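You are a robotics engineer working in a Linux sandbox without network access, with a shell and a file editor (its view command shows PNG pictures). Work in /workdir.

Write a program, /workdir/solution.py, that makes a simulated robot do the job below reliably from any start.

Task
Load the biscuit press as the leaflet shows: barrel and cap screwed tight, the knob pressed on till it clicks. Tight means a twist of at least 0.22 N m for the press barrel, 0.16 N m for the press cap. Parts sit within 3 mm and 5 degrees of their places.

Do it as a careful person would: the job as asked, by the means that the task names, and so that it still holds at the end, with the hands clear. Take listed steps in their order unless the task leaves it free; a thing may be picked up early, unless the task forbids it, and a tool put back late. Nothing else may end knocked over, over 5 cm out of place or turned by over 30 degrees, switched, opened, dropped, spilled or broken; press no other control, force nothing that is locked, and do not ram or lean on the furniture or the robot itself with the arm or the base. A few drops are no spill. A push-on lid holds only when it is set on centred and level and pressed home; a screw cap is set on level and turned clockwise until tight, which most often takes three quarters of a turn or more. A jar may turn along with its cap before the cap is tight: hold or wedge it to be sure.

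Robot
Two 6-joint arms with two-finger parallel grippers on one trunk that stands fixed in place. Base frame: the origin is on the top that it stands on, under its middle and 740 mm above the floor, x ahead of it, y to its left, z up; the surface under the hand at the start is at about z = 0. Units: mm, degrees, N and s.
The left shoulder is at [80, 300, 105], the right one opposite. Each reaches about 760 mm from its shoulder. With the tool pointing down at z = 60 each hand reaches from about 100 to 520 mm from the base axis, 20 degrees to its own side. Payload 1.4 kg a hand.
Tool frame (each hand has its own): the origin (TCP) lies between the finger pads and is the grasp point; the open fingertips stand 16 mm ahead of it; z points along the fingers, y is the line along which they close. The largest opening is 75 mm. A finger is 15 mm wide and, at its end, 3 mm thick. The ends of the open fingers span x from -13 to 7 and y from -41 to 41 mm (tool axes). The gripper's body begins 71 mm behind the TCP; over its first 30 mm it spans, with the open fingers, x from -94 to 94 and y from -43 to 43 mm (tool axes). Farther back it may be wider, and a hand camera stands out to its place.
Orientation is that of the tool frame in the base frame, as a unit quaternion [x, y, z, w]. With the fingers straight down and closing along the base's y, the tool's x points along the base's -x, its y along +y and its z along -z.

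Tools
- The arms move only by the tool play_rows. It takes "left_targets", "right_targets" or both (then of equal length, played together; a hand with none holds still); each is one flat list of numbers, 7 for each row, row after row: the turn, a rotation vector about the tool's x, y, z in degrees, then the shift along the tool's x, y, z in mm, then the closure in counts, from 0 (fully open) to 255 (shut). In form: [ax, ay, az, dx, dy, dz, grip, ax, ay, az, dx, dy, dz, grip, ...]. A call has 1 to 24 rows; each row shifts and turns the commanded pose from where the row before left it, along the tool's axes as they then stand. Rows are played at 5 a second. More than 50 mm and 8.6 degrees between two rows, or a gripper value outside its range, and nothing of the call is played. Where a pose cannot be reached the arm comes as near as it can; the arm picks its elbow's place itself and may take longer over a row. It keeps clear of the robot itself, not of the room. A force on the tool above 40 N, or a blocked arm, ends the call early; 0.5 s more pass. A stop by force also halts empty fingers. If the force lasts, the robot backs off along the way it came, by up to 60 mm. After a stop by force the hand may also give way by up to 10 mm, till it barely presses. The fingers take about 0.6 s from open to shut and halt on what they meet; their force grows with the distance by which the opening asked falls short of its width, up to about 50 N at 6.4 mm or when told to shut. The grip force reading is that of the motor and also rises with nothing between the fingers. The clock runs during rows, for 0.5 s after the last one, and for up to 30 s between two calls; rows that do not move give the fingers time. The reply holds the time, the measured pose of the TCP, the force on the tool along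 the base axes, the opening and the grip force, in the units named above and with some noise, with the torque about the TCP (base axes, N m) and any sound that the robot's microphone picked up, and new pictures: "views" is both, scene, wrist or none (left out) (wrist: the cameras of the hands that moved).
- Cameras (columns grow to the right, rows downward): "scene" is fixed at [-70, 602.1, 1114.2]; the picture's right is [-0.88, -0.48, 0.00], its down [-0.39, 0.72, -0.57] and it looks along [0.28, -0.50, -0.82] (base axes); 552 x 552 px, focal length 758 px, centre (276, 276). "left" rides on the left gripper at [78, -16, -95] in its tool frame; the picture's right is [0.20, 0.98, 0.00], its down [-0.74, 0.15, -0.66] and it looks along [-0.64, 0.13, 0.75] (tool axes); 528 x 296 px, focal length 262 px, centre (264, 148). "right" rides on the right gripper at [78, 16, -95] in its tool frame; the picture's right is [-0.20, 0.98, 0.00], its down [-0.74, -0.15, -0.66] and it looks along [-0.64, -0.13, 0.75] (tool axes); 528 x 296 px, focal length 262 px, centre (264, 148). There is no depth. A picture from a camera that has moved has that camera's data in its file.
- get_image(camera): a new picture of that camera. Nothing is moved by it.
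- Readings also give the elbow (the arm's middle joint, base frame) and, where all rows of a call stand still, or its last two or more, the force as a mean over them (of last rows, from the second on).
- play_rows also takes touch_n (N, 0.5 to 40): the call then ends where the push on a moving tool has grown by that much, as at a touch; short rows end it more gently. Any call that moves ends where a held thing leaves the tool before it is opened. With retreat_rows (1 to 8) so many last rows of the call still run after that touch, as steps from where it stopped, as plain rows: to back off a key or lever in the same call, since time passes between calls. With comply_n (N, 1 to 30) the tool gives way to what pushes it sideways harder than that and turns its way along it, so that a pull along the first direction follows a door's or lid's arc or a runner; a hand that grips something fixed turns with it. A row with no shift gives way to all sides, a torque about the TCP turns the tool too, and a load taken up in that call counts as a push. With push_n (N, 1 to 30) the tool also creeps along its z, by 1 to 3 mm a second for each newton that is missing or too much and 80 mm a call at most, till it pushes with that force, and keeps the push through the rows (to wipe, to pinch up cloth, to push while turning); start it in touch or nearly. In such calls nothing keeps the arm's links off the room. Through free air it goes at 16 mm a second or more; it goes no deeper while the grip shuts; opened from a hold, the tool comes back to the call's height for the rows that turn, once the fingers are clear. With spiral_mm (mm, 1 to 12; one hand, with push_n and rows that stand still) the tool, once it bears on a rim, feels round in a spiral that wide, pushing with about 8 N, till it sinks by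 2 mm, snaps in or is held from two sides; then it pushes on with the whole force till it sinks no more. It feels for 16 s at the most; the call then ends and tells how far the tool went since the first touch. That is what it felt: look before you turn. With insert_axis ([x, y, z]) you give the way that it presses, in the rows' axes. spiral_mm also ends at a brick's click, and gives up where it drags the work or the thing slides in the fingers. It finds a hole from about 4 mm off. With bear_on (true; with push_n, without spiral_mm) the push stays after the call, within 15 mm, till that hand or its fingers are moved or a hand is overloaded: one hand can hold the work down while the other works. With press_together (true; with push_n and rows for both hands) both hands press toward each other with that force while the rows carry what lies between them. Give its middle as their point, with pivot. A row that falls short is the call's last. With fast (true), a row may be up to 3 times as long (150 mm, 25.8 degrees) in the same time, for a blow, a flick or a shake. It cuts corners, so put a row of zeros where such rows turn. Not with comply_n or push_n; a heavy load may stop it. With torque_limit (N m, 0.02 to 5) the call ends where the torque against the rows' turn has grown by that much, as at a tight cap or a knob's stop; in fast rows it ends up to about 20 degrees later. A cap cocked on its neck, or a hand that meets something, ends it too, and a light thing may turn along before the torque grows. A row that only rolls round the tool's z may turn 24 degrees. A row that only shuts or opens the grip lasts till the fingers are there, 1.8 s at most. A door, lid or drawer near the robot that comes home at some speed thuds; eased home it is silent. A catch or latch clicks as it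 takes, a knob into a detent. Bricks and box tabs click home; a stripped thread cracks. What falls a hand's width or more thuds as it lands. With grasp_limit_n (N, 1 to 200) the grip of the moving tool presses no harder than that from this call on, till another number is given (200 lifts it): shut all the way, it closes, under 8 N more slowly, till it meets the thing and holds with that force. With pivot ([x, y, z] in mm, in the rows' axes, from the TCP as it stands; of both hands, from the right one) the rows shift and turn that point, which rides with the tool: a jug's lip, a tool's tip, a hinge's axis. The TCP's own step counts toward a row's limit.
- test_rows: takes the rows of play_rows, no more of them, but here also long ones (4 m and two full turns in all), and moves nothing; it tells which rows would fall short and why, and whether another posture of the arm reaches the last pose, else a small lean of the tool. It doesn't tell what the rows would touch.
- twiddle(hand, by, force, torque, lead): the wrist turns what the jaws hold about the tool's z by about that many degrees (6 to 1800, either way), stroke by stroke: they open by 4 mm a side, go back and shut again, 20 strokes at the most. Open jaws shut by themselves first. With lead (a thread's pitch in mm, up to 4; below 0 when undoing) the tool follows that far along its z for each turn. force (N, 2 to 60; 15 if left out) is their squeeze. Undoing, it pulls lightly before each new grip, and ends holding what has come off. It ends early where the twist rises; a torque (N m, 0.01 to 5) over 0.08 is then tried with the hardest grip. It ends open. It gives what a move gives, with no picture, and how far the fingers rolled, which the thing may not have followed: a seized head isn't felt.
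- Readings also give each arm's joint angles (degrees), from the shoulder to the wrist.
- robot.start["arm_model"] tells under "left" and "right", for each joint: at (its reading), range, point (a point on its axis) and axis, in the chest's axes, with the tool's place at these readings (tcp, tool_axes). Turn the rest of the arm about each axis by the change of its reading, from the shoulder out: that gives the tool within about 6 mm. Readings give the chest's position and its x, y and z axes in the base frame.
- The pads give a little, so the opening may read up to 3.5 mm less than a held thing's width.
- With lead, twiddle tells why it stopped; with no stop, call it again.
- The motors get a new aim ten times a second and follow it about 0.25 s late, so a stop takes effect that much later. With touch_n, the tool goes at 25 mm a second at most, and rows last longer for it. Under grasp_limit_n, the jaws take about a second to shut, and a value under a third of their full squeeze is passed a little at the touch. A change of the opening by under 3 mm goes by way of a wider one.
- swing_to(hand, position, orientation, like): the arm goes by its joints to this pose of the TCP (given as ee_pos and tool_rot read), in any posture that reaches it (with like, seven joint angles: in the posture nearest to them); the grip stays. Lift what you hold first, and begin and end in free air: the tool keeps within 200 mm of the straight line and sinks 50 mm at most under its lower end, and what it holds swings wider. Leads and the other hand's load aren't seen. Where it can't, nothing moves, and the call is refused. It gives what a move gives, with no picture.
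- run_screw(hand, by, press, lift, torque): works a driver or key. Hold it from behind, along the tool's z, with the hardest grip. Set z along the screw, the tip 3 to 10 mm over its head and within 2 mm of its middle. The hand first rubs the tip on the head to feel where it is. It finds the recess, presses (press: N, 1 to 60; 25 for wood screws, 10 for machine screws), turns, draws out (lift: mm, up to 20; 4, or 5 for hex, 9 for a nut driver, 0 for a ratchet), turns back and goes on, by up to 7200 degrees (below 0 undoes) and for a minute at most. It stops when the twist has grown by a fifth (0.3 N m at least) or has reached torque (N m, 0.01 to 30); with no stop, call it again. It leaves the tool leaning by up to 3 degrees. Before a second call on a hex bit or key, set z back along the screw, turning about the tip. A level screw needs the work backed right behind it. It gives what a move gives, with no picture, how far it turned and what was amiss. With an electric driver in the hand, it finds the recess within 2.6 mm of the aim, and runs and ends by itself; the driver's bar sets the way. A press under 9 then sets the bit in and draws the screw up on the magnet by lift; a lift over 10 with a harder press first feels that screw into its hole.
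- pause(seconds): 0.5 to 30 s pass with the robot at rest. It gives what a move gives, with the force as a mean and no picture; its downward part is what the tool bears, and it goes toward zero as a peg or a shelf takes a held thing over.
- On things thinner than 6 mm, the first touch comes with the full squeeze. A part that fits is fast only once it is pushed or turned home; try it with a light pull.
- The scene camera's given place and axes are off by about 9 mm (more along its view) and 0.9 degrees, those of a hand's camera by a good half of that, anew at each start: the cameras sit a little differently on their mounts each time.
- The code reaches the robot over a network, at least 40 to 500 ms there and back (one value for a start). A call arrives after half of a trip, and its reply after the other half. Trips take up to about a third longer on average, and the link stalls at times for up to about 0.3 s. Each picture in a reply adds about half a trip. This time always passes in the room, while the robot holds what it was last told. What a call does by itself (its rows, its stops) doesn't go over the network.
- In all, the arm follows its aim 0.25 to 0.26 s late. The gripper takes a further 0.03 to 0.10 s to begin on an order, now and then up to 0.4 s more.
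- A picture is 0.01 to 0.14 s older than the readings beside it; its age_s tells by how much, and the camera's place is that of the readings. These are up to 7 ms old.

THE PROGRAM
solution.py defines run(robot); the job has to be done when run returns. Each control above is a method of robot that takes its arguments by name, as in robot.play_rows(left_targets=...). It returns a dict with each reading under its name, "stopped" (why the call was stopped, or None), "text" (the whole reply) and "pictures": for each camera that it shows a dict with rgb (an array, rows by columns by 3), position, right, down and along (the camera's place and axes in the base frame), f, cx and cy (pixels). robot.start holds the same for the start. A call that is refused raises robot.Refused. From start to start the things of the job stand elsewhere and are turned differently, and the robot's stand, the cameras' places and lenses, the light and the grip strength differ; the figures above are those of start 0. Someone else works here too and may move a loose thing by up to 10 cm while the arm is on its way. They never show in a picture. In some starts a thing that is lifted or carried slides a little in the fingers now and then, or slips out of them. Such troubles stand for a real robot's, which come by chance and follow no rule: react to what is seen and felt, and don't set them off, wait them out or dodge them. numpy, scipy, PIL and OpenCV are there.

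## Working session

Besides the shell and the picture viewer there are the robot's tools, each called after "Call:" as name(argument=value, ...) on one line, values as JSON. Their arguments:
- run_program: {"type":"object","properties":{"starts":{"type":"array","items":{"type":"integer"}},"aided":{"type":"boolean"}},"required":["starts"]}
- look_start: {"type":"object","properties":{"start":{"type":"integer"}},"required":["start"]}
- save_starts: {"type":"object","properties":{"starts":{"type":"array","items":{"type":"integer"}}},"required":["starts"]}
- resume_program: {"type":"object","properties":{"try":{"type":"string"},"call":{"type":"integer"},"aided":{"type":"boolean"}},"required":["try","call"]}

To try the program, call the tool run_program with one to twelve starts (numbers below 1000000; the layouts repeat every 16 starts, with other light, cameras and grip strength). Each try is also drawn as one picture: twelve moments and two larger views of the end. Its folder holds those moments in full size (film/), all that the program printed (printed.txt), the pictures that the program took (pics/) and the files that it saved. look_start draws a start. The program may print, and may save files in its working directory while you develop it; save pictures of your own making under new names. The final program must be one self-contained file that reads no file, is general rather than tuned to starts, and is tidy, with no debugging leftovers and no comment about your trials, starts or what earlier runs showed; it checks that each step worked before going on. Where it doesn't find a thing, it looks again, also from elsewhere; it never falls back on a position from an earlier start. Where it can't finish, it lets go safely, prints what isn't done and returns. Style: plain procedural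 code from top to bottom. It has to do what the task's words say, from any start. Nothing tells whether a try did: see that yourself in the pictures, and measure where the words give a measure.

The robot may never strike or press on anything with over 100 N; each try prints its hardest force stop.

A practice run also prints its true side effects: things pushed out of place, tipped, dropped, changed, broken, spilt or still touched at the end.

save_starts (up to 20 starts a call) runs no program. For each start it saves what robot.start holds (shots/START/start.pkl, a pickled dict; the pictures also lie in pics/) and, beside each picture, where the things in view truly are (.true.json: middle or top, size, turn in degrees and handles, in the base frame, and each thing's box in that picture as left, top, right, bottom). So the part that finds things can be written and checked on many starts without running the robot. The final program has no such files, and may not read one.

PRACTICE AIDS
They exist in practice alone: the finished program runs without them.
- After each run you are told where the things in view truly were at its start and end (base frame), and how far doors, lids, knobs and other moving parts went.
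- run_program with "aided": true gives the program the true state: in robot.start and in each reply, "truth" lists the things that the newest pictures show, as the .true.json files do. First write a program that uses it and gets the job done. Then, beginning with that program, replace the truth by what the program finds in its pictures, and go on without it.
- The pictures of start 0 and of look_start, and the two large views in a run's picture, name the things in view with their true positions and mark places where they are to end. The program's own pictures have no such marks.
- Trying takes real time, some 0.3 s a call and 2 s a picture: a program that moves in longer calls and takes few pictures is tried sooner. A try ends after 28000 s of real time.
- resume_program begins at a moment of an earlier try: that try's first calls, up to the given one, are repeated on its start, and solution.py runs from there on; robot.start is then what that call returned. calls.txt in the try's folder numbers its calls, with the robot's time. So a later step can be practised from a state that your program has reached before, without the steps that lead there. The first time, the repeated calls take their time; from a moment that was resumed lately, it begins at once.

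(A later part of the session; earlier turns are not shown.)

```bash
cd /workdir; cat src/75_handle.py src/80_screw.py
```

```text
# ------------------------------------------------- taking up and setting down

def take(move_plan):
    """Grasp a part, looking at it on the way in, and lift it."""
    hand, part, p, R = (move_plan[key] for key in ("hand", "part", "p", "R"))
    name, lift = part["name"], part.get("lift", 35) * UP
    width, force, _ = GRIPS[name]
    park(OTHER[hand])
    S["grip"][hand] = counts(jaw_gap(name))
    travel(hand, joints_for(hand, p - BACK * R[:, 2], R), joints_for(hand, np.array([p, p + lift]), R))
    settle(hand, p - BACK * R[:, 2], R, 2.0, 3)
    for back in (20, 0):
        seen = see_again(part, [look(hand)])
        p, part = p + middle(seen) - middle(part), seen
        if move(hand, p - back * R[:, 2], R, 8)["stopped"] or norm(tool(hand)[0] - p) > back + 10:
            raise Bump("the fingers met something on the way to the %s" % name)
    settle(hand, p, R, 0.9, 4)
    part = see_again(part, [look(hand)])
    if name == "disc" and move_plan["held"]["cost"]:
        move(hand, p, R, push=2.5)
    set_jaws(hand, 0, grasp_limit_n=force)
    if abs(opening(hand) - width + 1) > 3.5:
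        raise Trouble("the fingers did not close on the %s" % name)
    held = in_frame(part, *tool(hand))
    S["held"][hand] = shifted(held, -middle(held) * [0, 1, 0])
    move(hand, p + lift, R, 12)
    see_held(hand, [look(hand)])


def pose_for(hand, goal, R, height):
    """The tool's pose, turned least from R, that holds its part like the goal, with its foot at this height."""
    held = S["held"][hand]
    R = turn_onto(R @ axis_of(held), axis_of(goal)) @ R
    return np.r_[goal["at"][:2], height] - R @ held["at"], R


def bring(hand, goal):
    """Carry the held part over its goal; the tool's orientation there, and the joint readings for going down and off."""
    costs = pose_costs(hand, S["held"][hand], goal)
    if costs.min() == np.inf:
        raise Trouble("the %s cannot be put down as it is held" % goal["name"])
    p, R = (poses[np.argmin(costs)] for poses in tool_poses(S["held"][hand], goal))
    over, *onward = joints_for(hand, np.array([p + goal.get("lift", 25) * UP, p, p - BACK * R[:, 2]]), R)
    park(OTHER[hand])
    travel(hand, over, onward)
    return R, onward


def let_go(hand):
    """Open the fingers where they are, without a push and just a little at first, and back off."""
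    p, R = tool(hand)
    name, S["held"][hand] = S["held"][hand]["name"], None
    move(hand, p, R)
    set_jaws(hand, GRIPS[name][0] + 6)
    S["grip"][hand] = counts(GRIPS[name][0] + 6 if name == "disc" else jaw_gap(name))
    play({hand: still(hand, 2)})
    move(hand, p - BACK * R[:, 2], R, 12)


def set_down(hand, goal):
    R, _ = bring(hand, goal)
    see_held(hand, [look(hand)])
    for height in (12, 6, 1, -2):
        p, R = pose_for(hand, goal, R, goal["at"][2] + height)
        if move(hand, p, R, 6)["stopped"] or tool(hand)[0][2] > p[2] + 11:
            raise Bump("something is in the way of the %s" % goal["name"])
    S["things"][goal["name"]] = {key: goal[key] for key in ("name", "at", "R")}
    let_go(hand)


# -------------------------------------------------------- building the press

GENTLE = 3.5  # N, the push with which a part is led in


def lower(hand, goal, R, height):
    """Lower the held part to a height with a gentle push; if it bears on a rim, feel round for the way in."""
    p, R = pose_for(hand, goal, R, height)
    for radius, start in product((0.0, 2.0, 3.5, 5.0), (0, 180)):
        if radius:
            middle_point = np.r_[p[:2], tool(hand)[0][2]]
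            places = [middle_point + radius * level(start + turn) for turn in range(0, 181, 20)]
            play({hand: rows_through(hand, [aim_for(hand, place, R, GENTLE) for place in places], 4)})
            if tool(hand)[0][2] > middle_point[2] - 2:
                continue
        push = 0.0
        for _ in range(3):
            move(hand, p, R, 4, push)
            short = tool(hand)[0][2] - p[2]
            if short < 2.5:
                return
            push = min(push + short * stiffness(hand), GENTLE - short * stiffness(hand))
            if push <= 0:
                break
    raise Trouble("the %s does not go in" % goal["name"])


def line_up(hand, name, R, height, on_rod=False):
    """Hold the part at a height over the press's mouth, or its rod, as both cameras see them."""
    for _ in range(2):
        views = [look(camera) for camera in HANDS]
        see_held(hand, views)
        see_press(views)
        goal = seat(name, 1)
        if on_rod:
            ring = S["things"]["ring"]
            goal["at"] = on_axis(placed(S["press"]["plunger"], ring["at"], ring["R"]), HEIGHT["plunger"])
        p, R = pose_for(hand, goal, R, height)
        far = norm((p - tool(hand)[0])[:2])
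        move(hand, p, R, 6)
        settle(hand, p, R)
        if far < 2.5:
            break
    return goal, R


def foot_height(hand):
    return placed(S["held"][hand], *tool(hand))["at"][2]


def press_home(hand, goal, R):
    """Press the knob onto the rod, harder and harder, till it clicks or is down."""
    for push in (4, 8, 12, 16, 20, 25):
        if not S["clicked"]:
            move(hand, *pose_for(hand, goal, R, foot_height(hand)), 3, push)
    if not S["clicked"] and foot_height(hand) > goal["at"][2] + 2:
        raise Trouble("the knob does not click")


def go_in(hand, name, R):
    """Lead the held part from over the press to where it is let go."""
    entry, release, _ = SEATS[name]
    goal, R = line_up(hand, name, R, entry + 4, name in ("cap", "knob"))
    if name == "cap":
        for height in (entry - 23, SEATS["plunger"][0] + 10):
            lower(hand, goal, R, height)
        goal, R = line_up(hand, name, R, SEATS["plunger"][0] + 5)
    elif release < entry - 9:
        lower(hand, goal, R, entry - (4.5 if name == "knob" else 7))
    if name == "knob":
        press_home(hand, goal, R)
    else:
        lower(hand, goal, R, release)


def insert(hand, name):
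    """Put the held part into or onto the press, while the other hand's camera watches."""
    entry = SEATS[name][0]
    S["held"][hand]["tries"] = S["held"][hand].get("tries", 0) + 1
    R, onward = bring(hand, seat(name, 1))
    go_to_look(np.r_[seat(name, 0)["at"][:2], min(entry, 160)], "ring", [OTHER[hand]], [look(hand)], onward)
    S["clicked"] = False
    try:
        go_in(hand, name, R)
    except Trouble:
        if S["held"][hand]:
            p, R = tool(hand)
            move(hand, p + (entry + HOVER - foot_height(hand)) * UP, R, 8)
        raise
    S["things"][name] = seat(name, 1)
    let_go(hand)


def is_at_press(name):
    """Whether a part was last seen at the press."""
    if name == "ring" or not {name, "ring"} <= set(S["things"]):
        return name in S["press"]
    return norm((S["things"][name]["at"] - S["things"]["ring"]["at"])[:2]) < 60


def is_seated(name, stage, views=()):
    """Whether a part sits at the press as it should, by the given views or else by new ones.

    If it does, it counts as a member of the press from then on.
    """
    height, last_seen = SEATS[name][stage], S["things"].pop(name, None)
    S["press"][name] = new_thing(name, height * UP)
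    for fresh in (False, True, True):
        if fresh:
            views = look_around(seat(name, stage)["at"] + 10 * UP, "ring")
        if views:
            see_press(views)
            if seated_error(name, height, views) < 1 or name == "knob" and S["clicked"]:
                return True
    if last_seen:
        S["things"][name] = last_seen
        del S["press"][name]
    return False


def find_at_press(name):
    """A part that is in or on the press but not in its place, as it sits there; None if it is not there."""
    entry, _, final = SEATS[name]
    views = look_around(seat(name, 1)["at"], "ring")
    part = fit_anyhow(seat(name, 2), views, 3, entry - final + 4)
    S["press"].pop(name, None)
    if part["fit"] > FOUND:
        S["things"][name] = dict(part, lift=entry + HOVER - part["at"][2])
        return S["things"][name]
    return None


def press_in(disc):
    """With the shut fingertips, press on the high side of a disc that is caught on the ring's rim, till it drops in."""
    options = [(pose_costs(hand, held, seat("disc", 1)), hand, held) for hand, held in product(HANDS, grasps("disc"))]
    costs, hand, held = min(options, key=lambda option: option[0].min())
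    R = tool_poses(held, seat("disc", 1))[1][np.argmin(costs)]
    p = on_axis(disc, HEIGHT["disc"]) - 13 * with_axis(disc, axis_of(disc))["R"][:, 0] - FINGERTIP * R[:, 2]
    park(OTHER[hand])
    set_jaws(hand, 0)
    travel(hand, joints_for(hand, p + 40 * UP, R))
    look(hand)
    move(hand, p + 12 * UP, R, 8)
    settle(hand, p + 12 * UP, R)
    for push in (0, 8, 14, 17, 20, 23, 26):
        move(hand, p, R, 4, push)
        play({hand: still(hand, 8)})
        if tool(hand)[0][2] < p[2] - 4:
            break
    move(hand, p + 40 * UP, R, 10)


# ----------------------------------------------------------------- screwing

# The twist (N m) at which turning ends, well over what is asked, and the push (N) that keeps the ring from turning along.
TIGHT = {"barrel": (0.33, 27.0), "cap": (0.26, 23.0)}
PITCH = 3.0
RUN_IN = 540.0  # degrees that are turned with a light push


def stroke_range(name):
    """The hand, its lean and the bearings, first and last, through which it can turn a part of the press."""
    height, depth = GRIPS[name][2][0]
    best = (0,)
    for hand, lean in product(HANDS, (0, 10, 20, 30)):
        bearings = bearing_of(S["things"]["ring"]["at"] - foot(hand)) + np.arange(100, -101, -4)
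        R = np.array([facing(bearing, lean) for bearing in bearings])
        fit = np.ones(len(R), bool)
        for stage in (1, 2):
            q = joints_for(hand, on_axis(seat(name, stage), height) - depth * R[:, :, 2], R)
            fit &= joint_room(q) > 8
            if fit.any():
                fit[fit] = clearance(hand, q[fit], hand_balls(hand, 75), standing(name)) > 3
        for run in np.split(np.arange(len(R)), np.flatnonzero(~fit)):
            run = run[fit[run]]
            if len(run) > 8 and len(run) - lean > best[0] - 40:
                best = (len(run) - lean + 40, hand, lean, bearings[run[0]], bearings[run[-1]])
    if len(best) == 1:
        raise Trouble("no hand can turn the %s where the press stands" % name)
    return best[1:]


def turn_pose(name, grip_point, lean, bearing):
    R = facing(bearing, lean)
    return grip_point - GRIPS[name][2][0][1] * R[:, 2], R


def swing(hand, name, grip_point, lean, start, end, push=0.0, pace=7.5, **options):
    """Turn the hand about the press's axis; the bearing that it gets to, and whether a twist stopped it."""
    bearings = np.linspace(start, end, int(abs(end - start) / pace) + 2)
    poses = [aim_for(hand, *turn_pose(name, grip_point, lean, bearing), push) for bearing in bearings]
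    play({hand: rows_through(hand, poses[:1], 5)})
    reply = play({hand: rows_through(hand, poses[1:], 40)}, **options)
    R, mean = tool(hand)[1], (start + end) / 2
    reached = mean + (bearing_of(np.cross(R[:, 1], UP)) - mean + 180) % 360 - 180
    return reached, "torque" in (reply["stopped"] or "")


def ease_off(hand, name, grip_point, lean, bearing):
    """Take off the push and let go; where the press has crept, the hand and the grip point follow it first."""
    p, R = turn_pose(name, grip_point, lean, bearing)
    move(hand, p, R, 5)
    crept = (tool(hand)[0] - p) * [1, 1, 0]
    if norm(crept) > 3:
        grip_point += crept
        S["things"]["ring"] = shifted(S["things"]["ring"], crept)
        move(hand, p + crept, R, 5)
    set_jaws(hand, 75)


def tighten(name):
    """Screw a part down stroke by stroke, pushing the press onto the table so that its ring stays put."""
    twist, push = TIGHT[name]
    hand, lean, first, last = stroke_range(name)
    grip_point, bearing = on_axis(seat(name, 1), GRIPS[name][2][0][0]), (first + last) / 2
    turned, stops = (SEATS[name][1] - S["press"][name]["at"][2]) / PITCH * 360, 0
    grip_point[2] -= turned / 360 * PITCH
    park(OTHER[hand])
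    S["grip"][hand] = counts(75)
    travel(hand, joints_for(hand, *turn_pose(name, grip_point + 38 * UP, lean + 10, bearing)))
    see_press([look(hand)])
    grip_point[:2] = S["things"]["ring"]["at"][:2]
    move(hand, *turn_pose(name, grip_point, lean, bearing), 8)
    while stops < 2:
        if turned > 1500:
            raise Trouble("the %s does not get tight" % name)
        swing(hand, name, grip_point, lean, bearing, first)
        settle(hand, *turn_pose(name, grip_point, lean, first), 0.8)
        set_jaws(hand, 0, grasp_limit_n=200)
        if abs(opening(hand) - GRIPS[name][0] + 1) > 3.5:
            raise Trouble("the fingers did not close on the %s" % name)
        bearing, stopped = first, True
        while stopped and stops < 2 and bearing > last + 15:
            start, hard = bearing, turned > RUN_IN or stops > 0
            bearing, stopped = swing(hand, name, grip_point, lean, start, last, push if hard else 9.0, torque_limit=twist)
            turned += start - bearing
            stops = stops * (start - bearing < 15) + 1 if stopped else 0
        if stops == 2:
            bearing, _ = swing(hand, name, grip_point, lean, bearing, bearing - 12, push, 3.0)
        ease_off(hand, name, grip_point, lean, bearing)
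        height = SEATS[name][2] if stops == 2 else max(SEATS[name][1] - turned / 360 * PITCH, SEATS[name][2])
        S["press"][name], grip_point[2] = new_thing(name, height * UP), height + GRIPS[name][2][0][0]
    swing(hand, name, grip_point, lean, bearing, (first + last) / 2)
    move(hand, *turn_pose(name, grip_point + 38 * UP, lean + 10, (first + last) / 2), 12)
    if not is_seated(name, 2):
        raise Trouble("the %s is tight but not down" % name)
```

```bash
cd /workdir; cat src/40_shapes.py; cat dev/t28.py; cat dev/t9.py; cat dev/offl.py; cat dev/trace.py
```

```text
# ------------------------------------------------------ the things' shapes

# Each part is round. Its section is a polygon of (radius, height) corners.
ROLL = [(0, 0), (19, 0), (21, 2), (21, 28), (19, 30), (0, 30)]
SECTIONS = {
    "ring": [(41, 0), (41, 2), (30, 12.5), (30, 30), (27, 30), (27, 16), (19, 16), (19, 13), (37, 0)],
    "disc": [(0, 0), (25, 0), (25, 2), (0, 2)],
    "barrel": [(26, 0), (26, 12), (26, 98), (26, 110), (23.5, 110), (23.5, 0)],
    "plain roll": ROLL,
    "cocoa roll": ROLL,
    "plunger": [(0, 0), (22, 0), (22, 12), (6, 12), (6, 103), (4, 105), (0, 105)],
    "cap": [(27, 0), (30, 0), (30, 18.5), (28.5, 20), (10, 20), (10, 24), (6.5, 24), (6.5, 16), (27, 16)],
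    "knob": [(7.5, 0), (11, 0), (11, 8), (19, 12.5), (19, 22), (14.5, 26.5), (0, 26.5), (0, 14), (6, 14), (6, 1.5)],
    "stand": [(0, 0), (20, 0), (20, 12), (0, 12)],
}
RED_LINE = (76.5, 79.5)  # the heights of its edges on the barrel
BOARDS = ("first board", "second board")
BASES = (*BOARDS, "stand")  # what parts may rest on; the disc's stand is on a board
SLABS = {BOARDS[0]: (220.0, 130.0, 18.0), BOARDS[1]: (220.0, 130.0, 18.0), "leaflet": (300.0, 420.0, 60.0)}
HEIGHT = {name: float(max(z for _, z in section)) for name, section in SECTIONS.items()}
HEIGHT.update({name: size[2] for name, size in SLABS.items()})
RADIUS = {name: float(max(r for r, _ in section)) for name, section in SECTIONS.items()}
# What a part takes up, as cylinders of (radius, from height, to height).
BULK = {name: [(RADIUS[name], 0, HEIGHT[name])] for name in SECTIONS}
BULK.update(ring=[(41, 0, 3), (38, 3, 6), (34, 6, 10), (30, 10, 30)], plunger=[(22, 0, 12), (6, 12, 105)],
            cap=[(30, 0, 20), (10, 20, 24)], knob=[(11, 0, 9), (19, 9, 26)])


def new_thing(name, at, R=np.eye(3)):
    """A thing by the middle of its foot and its axes, of which z leads to its top."""
    return {"name": name, "at": np.array(at, float), "R": R}


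def axis_of(thing):
    return thing["R"][:, 2]


def on_axis(thing, height):
    return thing["at"] + height * axis_of(thing)


def middle(thing):
    return on_axis(thing, HEIGHT[thing["name"]] / 2)


def shifted(thing, by):
    return dict(thing, at=thing["at"] + by)


def placed(part, p, R):
    """A part given in a frame, with that frame at this pose."""
    return dict(part, at=p + R @ part["at"], R=R @ part["R"])


def in_frame(part, p, R):
    return placed(part, -R.T @ p, R.T)


def members(thing):
    """A thing and, for the ring, all that is built on it."""
    riders = S["press"].values() if thing["name"] == "ring" else ()
    return [thing] + [placed(part, thing["at"], thing["R"]) for part in riders]


def circle(radius, height, n):
    turn = (np.arange(n) + 0.5) * 2 * np.pi / n
    return np.c_[radius * np.cos(turn), radius * np.sin(turn), np.full(n, float(height))]


def corner_points(thing, n=16):
    name = thing["name"]
    if name in SLABS:
        points = np.array([(x, y, z) for z in (1, 0) for x, y in ((.5, .5), (-.5, .5), (-.5, -.5), (.5, -.5))])
        return thing["at"] + (points * SLABS[name]) @ thing["R"].T
    return thing["at"] + np.concatenate([circle(r, z, n) for r, z in SECTIONS[name] if r > 0]) @ thing["R"].T


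def cylinder_distance(local, radius, low, high):
    out = np.hypot(local[..., 0], local[..., 1]) - radius
    over = np.abs(local[..., 2] - (low + high) / 2) - (high - low) / 2
    return np.hypot(np.maximum(out, 0), np.maximum(over, 0)) + np.minimum(np.maximum(out, over), 0)


def box_distance(local, size):
    out = np.abs(local - size[2] / 2 * UP) - np.array(size) / 2
    return np.linalg.norm(np.maximum(out, 0), axis=-1) + np.minimum(out.max(-1), 0)


def thing_distance(thing, points):
    local = (points - thing["at"]) @ thing["R"]
    if thing["name"] in SLABS:
        return box_distance(local, SLABS[thing["name"]])
    return np.min([cylinder_distance(local, *c) for c in BULK[thing["name"]]], 0)


@cache
def solid(name):
    """A part's section as a grid of quarter millimetres, a little thinned."""
    grid = np.zeros((480, 200), np.uint8)
    cv2.fillPoly(grid, [np.round(4 * np.array(SECTIONS[name]) + [0, 4]).astype(np.int32)], 1)
    return cv2.erode(grid, np.ones((3, 3), np.uint8)) > 0


def hidden_by(thing, points, eye):
    """Which of these points a thing hides from the eye."""
    way = (eye - points) / np.linalg.norm(eye - points, axis=1, keepdims=True)
    if thing["name"] in SLABS:
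        return thing_distance(thing, points[:, None] + way[:, None] * np.arange(5, 150, 6)[:, None]).min(1) < 0
    if thing["name"] == "barrel":
        return np.zeros(len(points), bool)
    points, way = (points - thing["at"]) @ thing["R"], way @ thing["R"]
    nearest = np.maximum(((HEIGHT[thing["name"]] / 2 * UP - points) * way).sum(1) - 56, 1)
    local = points[:, None] + way[:, None] * (nearest[:, None] + np.arange(0, 100, 1.8))[:, :, None]
    column = np.minimum(4 * np.hypot(local[..., 0], local[..., 1]) + 0.5, 199).astype(int)
    return solid(thing["name"])[np.clip(4 * local[..., 2] + 4.5, 0, 479).astype(int), column].any(1)


def straight_edge(start, run, spacing):
    n = int(norm(run) / spacing) + 1
    return start + (np.arange(n)[:, None] + 0.5) / n * run, np.tile(unit(run), (n, 1))


def outline(thing, eye, spacing=4.0):
    """Points on a thing's edges as seen from a place, and the edges' directions."""
    name = thing["name"]
    if name in SLABS:
        top = corner_points(thing)[:4]
        edges = [straight_edge(a, b - a, 2 * spacing) for a, b in zip(top, np.roll(top, 1, 0))]
        return tuple(np.concatenate(e) for e in zip(*edges))
    section, eye, edges = SECTIONS[name], (eye - thing["at"]) @ thing["R"], []
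    for (r0, z0), (r1, z1) in zip(section, section[1:] + section[:1]):
        if r0 > 0:
            rim = circle(r0, z0, int(6.3 * r0 / spacing) + 3)
            edges.append((rim, rim[:, [1, 0, 2]] * [-1 / r0, 1 / r0, 0]))
        if abs(z1 - z0) > 3 and r0 > 0:
            cosine = (r0 - (r1 - r0) * (z0 - eye[2]) / (z1 - z0)) / (np.hypot(eye[0], eye[1]) + 1e-6)
            for side in (1, -1) if abs(cosine) < 1 else ():
                out = level(bearing_of(eye) + side * np.degrees(np.arccos(cosine)))
                edges.append(straight_edge(r0 * out + z0 * UP, (r1 - r0) * out + (z1 - z0) * UP, spacing))
    for height in RED_LINE if name == "barrel" else ():
        rim = circle(RADIUS[name], height, int(200 / spacing))
        rim = rim[rim[:, :2] @ eye[:2] > RADIUS[name] ** 2]
        edges.append((rim, rim[:, [1, 0, 2]] * [-1 / RADIUS[name], 1 / RADIUS[name], 0]))
    points, directions = (np.concatenate(e) for e in zip(*edges))
    return thing["at"] + points @ thing["R"].T, directions @ thing["R"].T


def in_the_way(thing, view, others):
    """Those of the others that come near the line from the camera to a thing."""
    line = middle(thing) + np.linspace(0, 1, 30)[:, None] * (view["c"] - middle(thing))
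    size = max(HEIGHT[thing["name"]] / 2, RADIUS.get(thing["name"], 150)) + 60 * (len(members(thing)) > 2)
    return [other for other in others + view.get("held", [])
            if other["name"] != thing["name"] and thing_distance(other, line).min() < size]


def seen_edges(thing, view, others, spacing):
    """The points of a thing's outline that neither it nor the others hide, and their directions."""
    edges = [outline(part, view["c"], spacing) for part in members(thing)
             if part is thing or part["name"] in ("barrel", "cap")]
    points, directions = (np.concatenate(e) for e in zip(*edges))
    shown = (points - view["c"]) @ view["R"][:, 2] > 20
    for other in others + members(thing) * (thing["name"] not in SLABS):
        shown[shown] = ~hidden_by(other, points[shown], view["c"])
    return points[shown], directions[shown]


def fit_thing(thing, views, others, spread, axes=np.eye(3), widths=(4, 3, 2, 2, 1.5, 1.2)):
    """Fit a thing's outline to the views' edges, but for what the others hide.

    spread tells how far its middle may shift along the given axes and turn about
    them. The result tells in "fit" how well its outline is borne out.
    """
    start, moved, fitted = middle(thing), np.zeros(6), dict(thing)
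    frame = block_diag(axes, axes)
    prior = frame @ np.diag(np.asarray(spread, float) ** -2) @ frame.T
    hiding = [in_the_way(thing, view, others) for view in views]
    for width in widths:
        H, g = prior.copy(), -prior @ moved
        for view, hiders in zip(views, hiding):
            points, directions = seen_edges(fitted, view, hiders, 4.0)
            pixels, normals, slopes = edge_normals(view, points, directions)
            shown = in_sight(view, pixels)
            if shown.sum() < 8:
                continue
            miss, clear = find_edges(view, pixels[shown], normals[shown], width)
            J = np.c_[slopes[shown], np.radians(np.cross(points[shown] - middle(fitted), slopes[shown]))]
            near = clear / (1 + (2 * miss / width) ** 2)
            H += (J.T * near) @ J / width ** 2
            g += J.T @ (near * miss) / width ** 2
        moved += np.linalg.solve(H, g)
        R = rot(moved[3:]) @ thing["R"]
        fitted.update(R=R, at=start + moved[:3] - HEIGHT[thing["name"]] / 2 * R[:, 2])
    return search_thing(fitted, views, others, np.zeros((1, 3)), 4.0)


def search_thing(thing, views, others, shifts, spacing=8.0):
    """The thing shifted, by one of the given shifts, to where its outline agrees best with the views."""
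    total, count = np.zeros(len(shifts)), np.zeros(len(shifts))
    for view in views:
        points, directions = seen_edges(thing, view, in_the_way(thing, view, others), spacing)
        if len(points):
            pixels = project(view, points + shifts[:, None])
            shown = in_sight(view, pixels)
            total += (edge_agreement(view, pixels, edge_normals(view, points, directions)[1]) * shown).sum(1)
            count += shown.sum(1)
    agreement = total / (count + 160 / spacing)
    return dict(shifted(thing, shifts[np.argmax(agreement)]), fit=float(agreement.max()))


def level_shifts(reach, step):
    x, y = np.mgrid[-reach:reach + 0.1:step, -reach:reach + 0.1:step].reshape(2, -1)
    return np.c_[x, y, 0 * x][np.hypot(x, y) <= reach + 0.1]
from t13 import *
from vw import views,gam
from mont import montage
ims=[]
for run,call,ids,at in (('042_start72',None,(64,65,66),(363,76,33)),('042_start82',None,(57,58,75),(220,327,21)),('042_start71',None,None,(484,170,21))):
    import glob
    call=sorted(int(f.split('_')[-1][:-4]) for f in glob.glob(rundir(run)+'/S_*.pkl'))[3]
    loadS(run,call);V=views(run);at=np.array(at,float)
    vs=[V[i] for i in ids] if ids else views_of(at,V[:16],3)
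    print(run,S['grey'],len(vs))
    for v in vs:
        h,s,l=tints(v);c=project(v,at);x,y=c.astype(int)
        box=np.s_[max(y-8,0):y+8,max(x-8,0):x+8]
        print('  ',v['hand'],c,np.percentile(h[box],[10,50,90]),np.percentile(s[box],[10,50,90]).round(2).tolist(),np.percentile(l[box],[10,50,90]).round(2).tolist(),S['grey'][v['hand']].round(2).tolist(),v['rgb'][y,x])
        im=v['rgb'].copy();m=im.copy();m[colour_mask(v,'cream')>0]=(255,0,255)
        ims+=[cv2.getRectSubPix(a,(240,200),(float(c[0]),float(c[1]))) for a in (im,m)]
montage(ims,6,'/tmp/m.png',['']*len(ims),1)
from offl import *
import sys
NEW=['009_start32']+[f'010_start{k}' for k in (33,34,35,36,37,38,39,40,41,42,46,47)]
for run in NEW[int(sys.argv[1])::2]:
    V=recal(run,n=18);T=truth(run);t0=time.time()
    S['press']={};find_boards(V);find_leaflet(V);o=[];R={}
    for n in COLOUR_OF:
        C=find_part(n,V)
        if C: S['things'][n]=C[0];R[n]=C
    ks=[n for n in R if n.split()[0] in T]
    A=np.array([T[k.split()[0]]['centre'][:2] for k in ks])@[1,1j];B=np.array([middle(R[k][0])[:2] for k in ks])@[1,1j]
    ok=abs(A-B)<25
    a,b=np.linalg.lstsq(np.c_[A,np.ones(len(A))][ok],B[ok],rcond=None)[0]
    for n in COLOUR_OF:
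        k=n.split()[0]
        if n not in R: o.append(k+':none');continue
        C=R[n];t=C[0];e=abs(middle(t)[:2]@[1,1j]-(np.array(T[k]['centre'][:2])@[1,1j]*a+b)) if k in T else -1
        wrong=[c['fit'] for c in C if norm(middle(c)-middle(t))>15 or angle(axis_of(c),axis_of(t))>25 and (n not in ROLLS or angle(axis_of(c),-axis_of(t))>25)]
        o.append(('s%.1f '%t['sure'] if 'sure' in t else '')+f"{k[:4]}{'!!' if e>3 else ''}:{e:.0f},{angle(axis_of(t),UP):.0f}/{T[k]['tilt'] if k in T else ''} {t['fit']:.2f}>{max(wrong+[0]):.2f}".replace('0.','.'))
    print(run[4:],len([n for n in SLABS if n in S['things']]),' '.join(o),f'{time.time()-t0:.0f}s',flush=True)
    pickle.dump(S['things'],open(f'cache/{run}_things.pkl','wb'))
"""offline helpers: rebuild S and views from a run"""
from lib import *
import lib,pickle,time,os
from vw import *
from rec import load
np.set_printoptions(precision=2,suppress=True,linewidth=200)
SH={'press foot ring':'ring','star disc':'disc','plain dough roll':'plain','cocoa dough roll':'cocoa','press plunger':'plunger','press barrel':'barrel','press cap':'cap','plunger knob':'knob','dough board':'DB','press parts board':'PB','biscuit press leaflet':'L'}
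RUNS=['007_start16','007_start17','007_start18','005_start3','007_start20','007_start21','007_start22','007_start23','007_start24']+[f'008_start{k}' for k in range(25,32)]
def setup(run):
    with open(rundir(run)+'/log.pkl','rb') as f: st=pickle.load(f)[2]
    class R0: start=st
    begin(R0); return st
def truth(run,n=60):
    T={}
    with open(rundir(run)+'/log.pkl','rb') as f:
        for i in range(n):
            try: r=pickle.load(f)[2]
            except EOFError: break
            for t in r.get('truth') or []:
                if t['name'] in SH: T.setdefault(SH[t['name']],t)
    return T
def recal(run,force=False,n=16):
    fn=f'/workdir/dev/cache/{run}.pkl'
    if os.path.exists(fn) and not force:
        V,s=pickle.load(open(fn,'rb'));S.clear();S.update(s);S.update(things={},press={},lag={h:np.zeros(6) for h in HANDS},grey={},held=dict.fromkeys(HANDS),barred={h:[] for h in HANDS},chance=np.random.default_rng(0))
        for v in V: v['other']=(np.array([0,0,2000.]),np.eye(3),0)
        return V
    setup(run);V=views(run)[:n]
    for v in V: v['play']=np.zeros(6);place_view(v)
    calibrate(V)
    V=[{k:v[k] for k in ('hand','rgb','q','read','opening','play','K','c','R','p','tool')} for v in V]
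    os.makedirs('/workdir/dev/cache',exist_ok=True)
    pickle.dump((V,{k:v for k,v in S.items() if k not in('robot','read')}),open(fn,'wb'))
    return V
def draw(v,things,g=0.7,sc=1,col=(0,255,0)):
    im=cv2.resize(gam(v['rgb'],g),None,fx=sc,fy=sc,interpolation=cv2.INTER_CUBIC)
    for t in things:
        P=outline(t,v['c'])[0];P=P[(P-v['c'])@v['R'][:,2]>20]
        for u in project(v,P): cv2.circle(im,tuple(np.round((u+.5)*sc-.5).astype(int).tolist()),0 if sc<2 else 1,col,-1)
    return im
def rigid(run):
    """complex a,b : mine = a*truth+b"""
    F=pickle.load(open('/workdir/dev/cache/fits.pkl','rb'))[run];T=truth(run)
    A=np.array([T[k.split()[0]]['centre'][:2] for k in F])@[1,1j];B=np.array([p['at'][:2] for p in F.values()])@[1,1j]
    return np.linalg.lstsq(np.c_[A,np.ones(len(A))],B,rcond=None)[0]
# ---- development tracing: wraps the program's functions, logs to dev.txt
import functools,traceback
def desc(t): return f"{t['name']} {t['at'].round(1)} tilt {angle(axis_of(t),UP):.1f}@{bearing_of(axis_of(t)):.0f} fit {t.get('fit',0):.2f}"
def _wrap(name,before=None,after=None):
    f=globals()[name]
    def g(*a,**k):
        if before: before(*a,**k)
        r=f(*a,**k)
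        if after: after(r,*a,**k)
        return r
    globals()[name]=g
def _seen(v,hand):
    S['nv']=S.get('nv',-1)+1;v['i']=S['nv'];keep(v)
def _ids(V): return [f"{v['i']}{v['hand'][0]}"+('!' if v.get('located',99)<20 else '') for v in V]
def _called(r,name,**k):
    ex=[l for l in r.get('text','').split('\n') if l.strip() and not l.startswith(("stops so far",'left_','right_','chest','time_s','left joints','right joints'))]
    if ex: log('   robot:',' / '.join(ex)[:200])
def _held(hand): 
    h=S['held'][hand];return f"held {h['at'].round(1)} lean {np.degrees(np.arctan2(-axis_of(h)[0],-axis_of(h)[2])):.1f} y{np.degrees(axis_of(h)[1]):.1f} fit {h.get('fit',0):.2f}"
def _st(hand):
    o=f"F {np.array(S['read'][hand+'_wrist_force'])} Tz {S['read'][hand+'_ft_torque'][2]} w {opening(hand)}"
    if S['held'][hand] and 'ring' in S['things']: o+=f" foot {(placed(S['held'][hand],*tool(hand))['at']-S['things']['ring']['at']*[1,1,0]).round(1)}"
    return o
def _save(tag):
    pickle.dump({k:v for k,v in S.items() if k not in('robot',)},open(f"S_{S['robot'].n}.pkl",'wb'));log('=====',tag,f"t={S['read']['time_s']:.0f} real={time.time()-T0:.0f}")
T0=time.time()
_wrap('look',after=_seen)
_wrap('call',after=_called)
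_wrap('survey',after=lambda r:[log(' ',desc(t)) for t in S['things'].values()])
_wrap('best_fits',after=lambda r,g,V,*a:'map' in S and len(V)!=16 and r and log('  best_fits',_ids(V)[:4],desc(r[0]),'| next',[(round(angle(axis_of(c),UP)),round(c['fit'],2)) for c in r[1:] if angle(axis_of(c),axis_of(r[0]))>18 or norm(middle(c)-middle(r[0]))>10][:2]))
_wrap('next_move',after=lambda m,part:log('  move',m['hand'],f"cost {m['cost']:.1f} lean {np.degrees(np.arctan2(-axis_of(m['held'])[0],-axis_of(m['held'])[2])):.0f} world {angle(m['R'][:,2],-UP):.0f}",'to','press' if m['goal'].get('in_press') else desc(m['goal'])))
_wrap('see_again',after=lambda r,part,V:log('   again',_ids(V),r['name'],f"fit {r['fit']:.2f} d",(middle(r)-middle(part)).round(1)))
_wrap('see_held',after=lambda r,hand,V:log('   in hand',_ids(V),_held(hand)))
_wrap('lower',after=lambda r,hand,g,R,h:log('   lowered',h,_st(hand)))
_wrap('line_up',after=lambda r,hand,*a:log('   lined up',_st(hand),'goal',(r[0]['at']-S['things']['ring']['at']).round(1)))
_wrap('press_home',after=lambda r,hand,*a:log('   pressed',_st(hand)))
_wrap('seated_error',after=lambda r,name,h,V:log('   seated',_ids(V),name,f'{r:.2f}',desc(S['last_fit']),'ring',S['things']['ring']['at'].round(1)))
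_wrap('fit_thing',after=lambda r,*a,**k:S.update(last_fit=r))
_wrap('swing',after=lambda r,hand,name,g,lean,a,b,push=0,*x,**k:push and log(f'   swing {hand} lean {lean} push {push} turned {a-r[0]:.0f} of {a-b:.0f} stop {r[1]} z {tool(hand)[0][2]:.1f}',_st(hand)))
_wrap('put_in_place',before=lambda name:_save('put '+name))
_wrap('tighten',before=lambda name:_save('tighten '+name))
_Trouble=Trouble
def _init(s,m): Exception.__init__(s,m);log('TROUBLE',m,'<',' '.join(f.name for f in traceback.extract_stack()[-2:3:-1] if f.name!='g'),'fit %.2f'%S.get('last_fit',{}).get('fit',0))
Trouble.__init__=_init
_wrap('fit_anyhow',after=lambda r,*a:log('   anyhow',desc(r)))
_wrap('press_in',before=lambda d:log('   press in',desc(d)))
_run=run
def run(robot):
    _run(Rec(robot));log('END',f"t={S['read']['time_s']:.0f} real={time.time()-T0:.0f}")
def resume(robot,path):
    S.clear();S.update(pickle.load(open(path,'rb')));S['robot']=Rec(robot);S['robot'].n=int(path.split('_')[-1][:-4]);S['read'].update({k:v for k,v in robot.start.items() if k!='pictures'});S['nv']=-1;S.setdefault('clicked',False);note_known_table()
TRIES=4
```

```bash
cd /workdir; cat runs/042_start74/dev.txt | cut -c1-200 | awk 'NR>=1' | sed -n 1,175p
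```

```text
[29]   first board [383.2 330.8   0. ] tilt 0.0@-118 fit 0.68
[29]   second board [376.4 -70.5   0. ] tilt 0.0@170 fit 0.71
[29]   leaflet [663.4 106.1  99.9] tilt 60.0@179 fit 0.75
[29]   disc [316.  325.6  29.9] tilt 0.0@-57 fit 0.66
[29]   cap [336.1 -40.1  17.5] tilt 0.1@-29 fit 0.65
[29]   knob [489.3 339.7  27.9] tilt 60.0@-155 fit 0.62
[29]   cocoa roll [216.6  61.    0.2] tilt 0.0@10 fit 0.63
[29]   plain roll [474.3 194.3   0.2] tilt 0.0@138 fit 0.70
[29]   ring [340.  132.4   0.3] tilt 0.0@-132 fit 0.63
[29]   barrel [ 452.4 -174.3   25.9] tilt 89.9@-94 fit 0.42
[29]   stand [316.  325.6  18. ] tilt 0.0@0 fit 0.00
[29] ===== put ring t=55 real=246
[30]    robot: every row is in reach
[33]    robot: every row is in reach
[36]   best_fits ['16l', '17l'] ring [340.3 132.4   0.2] tilt 0.0@166 fit 0.66 | next [(180, 0.25)]
[36]   move left cost 2.1 lean 10 world 10 to ring [180. -68.   0.] tilt 0.0@0 fit 0.00
[37]    robot: every row is in reach
[39]    again ['18l'] ring fit 0.62 d [-0.3  0.1  0.3]
[41]    again ['19l'] ring fit 0.63 d [0.  0.  0.2]
[44]    again ['20l'] ring fit 0.58 d [-0.  -0.  -0.1]
[47]    in hand ['21l'] held [ 2.9 -0.1 34.8] lean 9.1 y-0.3 fit 0.53
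[48]    robot: every row is in reach
[50]    in hand ['22l'] held [ 3.7 -0.  35. ] lean 8.6 y-0.2 fit 0.51
[59]    robot: every row is in reach
[61]    robot: every row is in reach
[64]    robot: every row is in reach
[66]   best_fits ['23r', '24r'] ring [179.4 -68.5   0.2] tilt 0.1@-128 fit 0.66 | next [(180, 0.27)]
[66] ===== put disc t=145 real=309
[67]    robot: every row is in reach
[69]    robot: every row is in reach
[72]    robot: every row is in reach
[75]   best_fits ['25l', '26l'] disc [316.4 325.8  29.8] tilt 0.1@145 fit 0.63 | next []
[75]   move left cost 2.7 lean 10 world 10 to press
[76]    robot: every row is in reach
[78]    again ['27l'] disc fit 0.48 d [-0.5  0.1  0.1]
[80]    again ['28l'] disc fit 0.49 d [ 0.  -0.   0.1]
[82]    again ['29l'] disc fit 0.48 d [-0.2 -0.1  0.1]
[85]    in hand ['30l'] held [-1.3 -0.1  9.2] lean 9.7 y0.1 fit 0.36
[86]    robot: every row is in reach
[87]    robot: heard: thud / stopped in row 15 (left hand): the held thing left the tool; the commanded pose is now the measured one
[87] TROUBLE the disc slipped out of the fingers < check_hold play try_travel travel bring insert put_in_place keep_trying run fit 0.38
[90]    robot: every row is in reach
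[92]    robot: every row is in reach
[95]    robot: every row is in reach
[98]   best_fits ['31r', '32r'] ring [179.2 -68.5   0.2] tilt 0.2@-84 fit 0.63 | next [(180, 0.27)]
[98] ===== put disc t=202 real=352
[99]    robot: every row is in reach
[101]    robot: every row is in reach
[105]    robot: every row is in reach
[108]   best_fits ['33l', '34l'] disc [310.4  84.1  -0.1] tilt 0.0@-177 fit 0.01 | next []
[108]   best_fits ['33l', '34l'] disc [310.3 160.5   0.1] tilt 0.0@148 fit 0.65 | next []
[109]    robot: every row is in reach
[112]    robot: every row is in reach
[114]   best_fits ['35l', '36l'] disc [310.3 160.3   0.2] tilt 0.0@-163 fit 0.69 | next []
[114]   move left cost 8.6 lean -0 world 0 to press
[115]    robot: every row is in reach
[120]    again ['37l'] disc fit 0.56 d [-0.1  0.1  0.2]
[122]    again ['38l'] disc fit 0.56 d [-0.  -0.1  0.2]
[125]    again ['39l'] disc fit 0.55 d [-0.   0.   0.2]
[129]    in hand ['40l'] held [ 1.3  0.2 15.9] lean -2.1 y-0.2 fit 0.48
[130]    robot: every row is in reach
[134]    robot: every row is in reach
[138]    in hand ['42l', '43r'] held [ 1.9 -0.1 15.4] lean -2.1 y-0.2 fit 0.48
[138]    again ['42l', '43r'] ring fit 0.51 d [ 0.  -0.1  0.2]
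[141]    lined up F [0.  0.  0.4] Tz -0.02 w 48.3 foot [-0.2 -0.  44.6] goal [ 0.   0.  40.6]
[142]    lowered 41 F [ 0.  -0.4 -0.2] Tz -0.03 w 48.3 foot [-0.1  0.1 41.2]
[148]    again ['44l', '45r'] ring fit 0.55 d [-0.1  0.   0.4]
[148]    seated ['44l', '45r'] disc 0.30 disc [178.9 -68.8  15.8] tilt 1.2@-26 fit 0.46 ring [179.2 -68.6   0.8]
[148] ===== put barrel t=276 real=417
[149]    robot: every row is in reach
[151]    robot: every row is in reach
[154]    robot: every row is in reach
[157]   best_fits ['46r', '47r'] barrel [ 451.3 -174.1   25.8] tilt 89.9@-93 fit 0.42 | next [(90, 0.22), (90, 0.14)]
[157]   move right cost 5.7 lean 50 world 40 to press
[158]    robot: every row is in reach
[160]    again ['48r'] barrel fit 0.36 d [ 0.6 -0.1  0.1]
[162]    again ['49r'] barrel fit 0.38 d [-0.  -0.   0.1]
[166]    again ['50r'] barrel fit 0.34 d [-0.2 -0.1  0.1]
[169]    in hand ['51r'] held [67.3  1.4 66.9] lean 45.2 y-1.1 fit 0.41
[170]    robot: every row is in reach
[174]    robot: every row is in reach
[177]    in hand ['53l', '54r'] held [73.3  2.6 63.8] lean 49.4 y-1.6 fit 0.34
[177]    again ['53l', '54r'] ring fit 0.59 d [0.1 0.7 0.1]
[179]    lined up F [ 0.   0.5 -1.8] Tz 0.0 w 51.0 foot [-0.6 -0.3 33.1] goal [ 0.   0.  23.1]
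[180]    lowered 24 F [-0.2 -0.6 -1.7] Tz -0.01 w 51.0 foot [-0.3 -0.4 24.7]
[186]    again ['55l', '56r'] ring fit 0.42 d [-0.6 -1.  -0.5]
[186]    seated ['55l', '56r'] barrel 0.12 barrel [179.  -68.3  24. ] tilt 0.5@-87 fit 0.32 ring [178.7 -68.9   0.4]
[186] ===== tighten barrel t=334 real=469
[187]    robot: every row is in reach
[189]    robot: every row is in reach
[191]    again ['57r'] ring fit 0.35 d [-0.1 -0.9  0.1]
[199]    swing right lean 0 push 9.0 turned 199 of 200 stop False z 120.5 F [0.6 0.4 7.4] Tz 0.07 w 51.3
[209]    swing right lean 0 push 9.0 turned 199 of 200 stop False z 119.5 F [-0.7 -0.2  6.3] Tz 0.02 w 51.3
[220]    swing right lean 0 push 9.0 turned 199 of 200 stop False z 117.5 F [ 0.  -0.3  8.2] Tz 0.05 w 51.0
[229]    robot: stopped in row 21 (right hand): the torque grew by the amount asked; the commanded pose is now the measured one
[229]    swing right lean 0 push 27.0 turned 145 of 200 stop True z 117.3 F [ 0.   0.2 -0.4] Tz -0.02 w 50.5
[231]    robot: stopped in row 3 (right hand): the torque grew by the amount asked; the commanded pose is now the measured one
[231]    swing right lean 0 push 27.0 turned 1 of 55 stop True z 117.6 F [-0.3 -1.8 -0.2] Tz -0.01 w 50.5
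[233]    swing right lean 0 push 27.0 turned 9 of 12 stop False z 114.0 F [-2.6 -1.3 21.9] Tz 0.4 w 50.5
[240]    robot: every row is in reach
[243]    robot: every row is in reach
[245]    again ['58r', '59r'] ring fit 0.40 d [ 3.2  0.2 -0.3]
[245]    seated ['58r', '59r'] barrel 0.07 barrel [175.8 -73.1  18. ] tilt 0.3@-26 fit 0.33 ring [175.9 -73.1   0.2]
[245] ===== put plain roll t=458 real=591
[246]    robot: every row is in reach
[249]    robot: every row is in reach
[252]    robot: every row is in reach
[254]   best_fits ['60l', '61l'] plain roll [474.8 194.7   0.3] tilt 0.0@113 fit 0.61 | next [(90, 0.29), (90, np.float64(0.29))]
[254]   move left cost 2.2 lean 30 world 30 to press
[255]    robot: every row is in reach
[257]    again ['62l'] plain roll fit 0.49 d [-1.2 -0.1  0.3]
[259]    again ['63l'] plain roll fit 0.45 d [-0.1  0.   0.2]
[262]    again ['64l'] plain roll fit 0.41 d [ 0.1 -0.1 -0.2]
[265]    in hand ['65l'] held [11.9 -0.3 27.6] lean 30.9 y0.1 fit 0.40
[266]    robot: every row is in reach
[269]    robot: every row is in reach
[272]    in hand ['67l', '68r'] held [11.2 -0.1 28.3] lean 31.0 y0.2 fit 0.44
[272]    again ['67l', '68r'] ring fit 0.40 d [-0.1 -0.5 -0.3]
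[273]    lined up F [ 0.6 -1.2  0.1] Tz -0.02 w 40.8 foot [ -0.    0.7 131.1] goal [  0.    0.  119.1]
[274]    lowered 119 F [ 0.3 -0.2 -0.5] Tz 0.01 w 40.8 foot [ -0.4   0.6 116.2]
[276]    robot: heard: thud
[280]    again ['69l', '70r'] ring fit 0.44 d [-0.  -0.2  0. ]
[280]    seated ['69l', '70r'] plain roll 0.41 plain roll [176.2 -72.9  19. ] tilt 1.3@-69 fit 0.40 ring [175.8 -73.8  -0.1]
[280] ===== put cocoa roll t=514 real=649
[281]    robot: every row is in reach
[283]    robot: every row is in reach
[286]    robot: every row is in reach
[288]   best_fits ['71l', '72l'] cocoa roll [216.6  61.3  -0.1] tilt 0.1@25 fit 0.47 | next [(90, np.float64(0.16)), (90, np.float64(0.14))]
[288]   move right cost 1.5 lean 20 world 20 to press
[289]    robot: every row is in reach
[291]    robot: every row is in reach
[293]    again ['73r'] cocoa roll fit 0.40 d [ 0.1 -0.1 -0.1]
[295]    again ['74r'] cocoa roll fit 0.39 d [ 0.1  0.  -0.1]
[299]    again ['75r'] cocoa roll fit 0.42 d [ 0.1  0.3 -0.1]
[302]    in hand ['76r'] held [ 6.  -0.2 27.4] lean 20.2 y-0.3 fit 0.39
[303]    robot: every row is in reach
[304]    robot: heard: thud / stopped in row 10 (right hand): the held thing left the tool; the commanded pose is now the measured one
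[304] TROUBLE the cocoa roll slipped out of the fingers < check_hold play try_travel travel bring insert put_in_place keep_trying run fit 0.39
[307]    robot: every row is in reach
[309]    robot: every row is in reach
[312]    robot: every row is in reach
[315]   best_fits ['77r', '78r'] ring [175.6 -73.1   0.1] tilt 0.2@-20 fit 0.40 | next [(180, 0.13)]
[315] ===== put cocoa roll t=585 real=716
[316]    robot: every row is in reach
[319]    robot: every row is in reach
[322]   best_fits ['79r', '80r'] cocoa roll [159.8 -35.9  20.6] tilt 90.0@121 fit 0.03 | next [(90, np.float64(0.02)), (90, np.float64(0.02))]
[322]   best_fits ['79r', '80r'] cocoa roll [168.1 165.4   0.1] tilt 0.0@-155 fit 0.47 | next [(90, 0.27), (90, 0.18)]
[323]    robot: every row is in reach
[325]    robot: every row is in reach
[328]    robot: every row is in reach
[331]   best_fits ['81l', '82l'] cocoa roll [168.2 165.5  -0.1] tilt 0.0@79 fit 0.48 | next [(90, 0.22), (90, 0.14)]
[331]   move right cost 1.7 lean 20 world 20 to press
[332]    robot: every row is in reach
[334]    robot: every row is in reach
[336]    again ['83r'] cocoa roll fit 0.43 d [-0.1 -0.2  0. ]
[338]    again ['84r'] cocoa roll fit 0.41 d [-0.1 -0.   0. ]
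[342]    again ['85r'] cocoa roll fit 0.41 d [-0.   0.1 -0.1]
[345]    in hand ['86r'] held [ 6.5 -0.4 27.2] lean 20.4 y-0.1 fit 0.40
[346]    robot: every row is in reach
[347]    robot: stopped in row 8 (right hand): the held thing left the tool; the commanded pose is now the measured one
[347] TROUBLE the cocoa roll slipped out of the fingers < check_hold play try_travel travel bring insert put_in_place keep_trying run fit 0.40
[350]    robot: every row is in reach
[352]    robot: every row is in reach
[355]    robot: every row is in reach
[358]   best_fits ['87r', '88r'] ring [175.5 -73.2   0.2] tilt 0.2@-5 fit 0.47 | next [(180, 0.09)]
[358] ===== put cocoa roll t=672 real=783
[359]    robot: every row is in reach
[361]    robot: every row is in reach
[364]    robot: every row is in reach
[366]   best_fits ['89l', '90l'] cocoa roll [186.8  49.8  20.6] tilt 90.0@148 fit 0.02 | next [(90, np.float64(0.01)), (0, np.float64(0.01))]
[366]   best_fits ['89l', '90l'] cocoa roll [107.6 115.7   0. ] tilt 0.0@-165 fit 0.55 | next [(90, 0.19), (90, 0.16)]
[367]    robot: every row is in reach
[370]    robot: every row is in reach
[373]   best_fits ['91l', '92l'] cocoa roll [107.7 115.6  -0. ] tilt 0.0@110 fit 0.50 | next [(90, 0.17), (90, 0.14)]
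[373]   move right cost 1.8 lean 20 world 20 to press
```

```bash
cd /workdir; cat runs/042_start74/dev.txt | grep -v "every row is in reach" | cut -c1-200 | awk '/\[373\]   move right/{f=1} f' | head -90
```

```text
[373]   move right cost 1.8 lean 20 world 20 to press
[379]    again ['93r'] cocoa roll fit 0.38 d [-0.1 -0.1 -0. ]
[381]    again ['94r'] cocoa roll fit 0.35 d [-0.1  0.  -0. ]
[385]    again ['95r'] cocoa roll fit 0.33 d [-0.   0.2 -0.1]
[388]    in hand ['96r'] held [ 7.9 -0.5 29.3] lean 20.3 y0.1 fit 0.31
[395]    in hand ['98l', '99r'] held [ 7.2 -0.5 29.4] lean 19.8 y-0.0 fit 0.43
[395]    again ['98l', '99r'] ring fit 0.44 d [ 0.  -0.7 -0.1]
[399]    in hand ['100l', '101r'] held [ 6.9 -0.4 29.3] lean 19.3 y-0.1 fit 0.45
[399]    again ['100l', '101r'] ring fit 0.45 d [ 0.2  0.1 -0. ]
[401]    lined up F [-0.1 -0.7  0.4] Tz 0.01 w 41.0 foot [  0.   -0.3 131.9] goal [  0.    0.  118.8]
[402]    lowered 119 F [ 1.2  0.4 -0.3] Tz -0.01 w 41.0 foot [  0.8   1.4 121.1]
[408]    again ['102l', '103r'] ring fit 0.46 d [-0.1  0.1  0.1]
[408]    seated ['102l', '103r'] cocoa roll 0.26 cocoa roll [176.1 -75.2  48. ] tilt 1.1@-89 fit 0.28 ring [175.6 -73.6   0.2]
[408] ===== put plunger t=754 real=854
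[472]   best_fits ['120l', '121l'] plunger [-42.5 257.7  23.1] tilt 99.0@-89 fit 0.04 | next [(99, np.float64(0.03)), (99, np.float64(0.03))]
[525]   best_fits ['104l', '105r', '106l', '107r'] plunger [-72.2  33.2   0. ] tilt 0.0@10 fit 0.16 | next [(0, np.float64(0.15)), (99, np.float64(0.08))]
[534]   best_fits ['138l', '139l'] plunger [-53.3  68.9  23.1] tilt 99.0@-103 fit 0.05 | next [(99, np.float64(0.04)), (99, np.float64(0.03))]
[534]    anyhow plunger [-46.5  55.4  33.5] tilt 112.6@-108 fit 0.11
[534]    anyhow plunger [-91.4 -32.6  17.5] tilt 85.3@94 fit 0.12
[534]    anyhow plunger [-99.6  -1.6  45.4] tilt 110.1@71 fit 0.10
[534] TROUBLE the plunger is nowhere to be seen < locate put_in_place keep_trying run fit 0.10
[534] TROUBLE the left arm has no free way < travel park recover keep_trying run fit 0.10
[534] TROUBLE the left arm has no free way < travel park recover keep_trying run fit 0.10
[545]   best_fits ['140r', '141r'] ring [176.1 -72.9  -0. ] tilt 0.2@-71 fit 0.38 | next [(180, 0.13)]
[545]    anyhow ring [176.1 -72.6  -0. ] tilt 0.4@-77 fit 0.38
[545]    anyhow ring [164.6 -80.3  31.8] tilt 165.1@-157 fit 0.17
[545] ===== put plunger t=1048 real=1107
[608]   best_fits ['158l', '159l'] plunger [-54.1 143.4  23.1] tilt 99.0@89 fit 0.07 | next [(99, np.float64(0.05)), (99, np.float64(0.03))]
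[608]    anyhow plunger [-55.3 142.5  22.5] tilt 98.3@88 fit 0.12
[608]    anyhow plunger [-41.8 250.5  23. ] tilt 98.8@-90 fit 0.11
[608]    anyhow plunger [-28.2 159.6  25.9] tilt 99.3@105 fit 0.10
[661]   best_fits ['142l', '143r', '144l', '145r'] plunger [-49.6  67.8  23.2] tilt 99.0@179 fit 0.11 | next [(99, np.float64(0.07)), (0, np.float64(0.07))]
[661] TROUBLE the plunger is nowhere to be seen < locate put_in_place keep_trying run fit 0.16
[661] TROUBLE the plunger could not be fitted < keep_trying run fit 0.16
[665] END t=1270 real=1269
```

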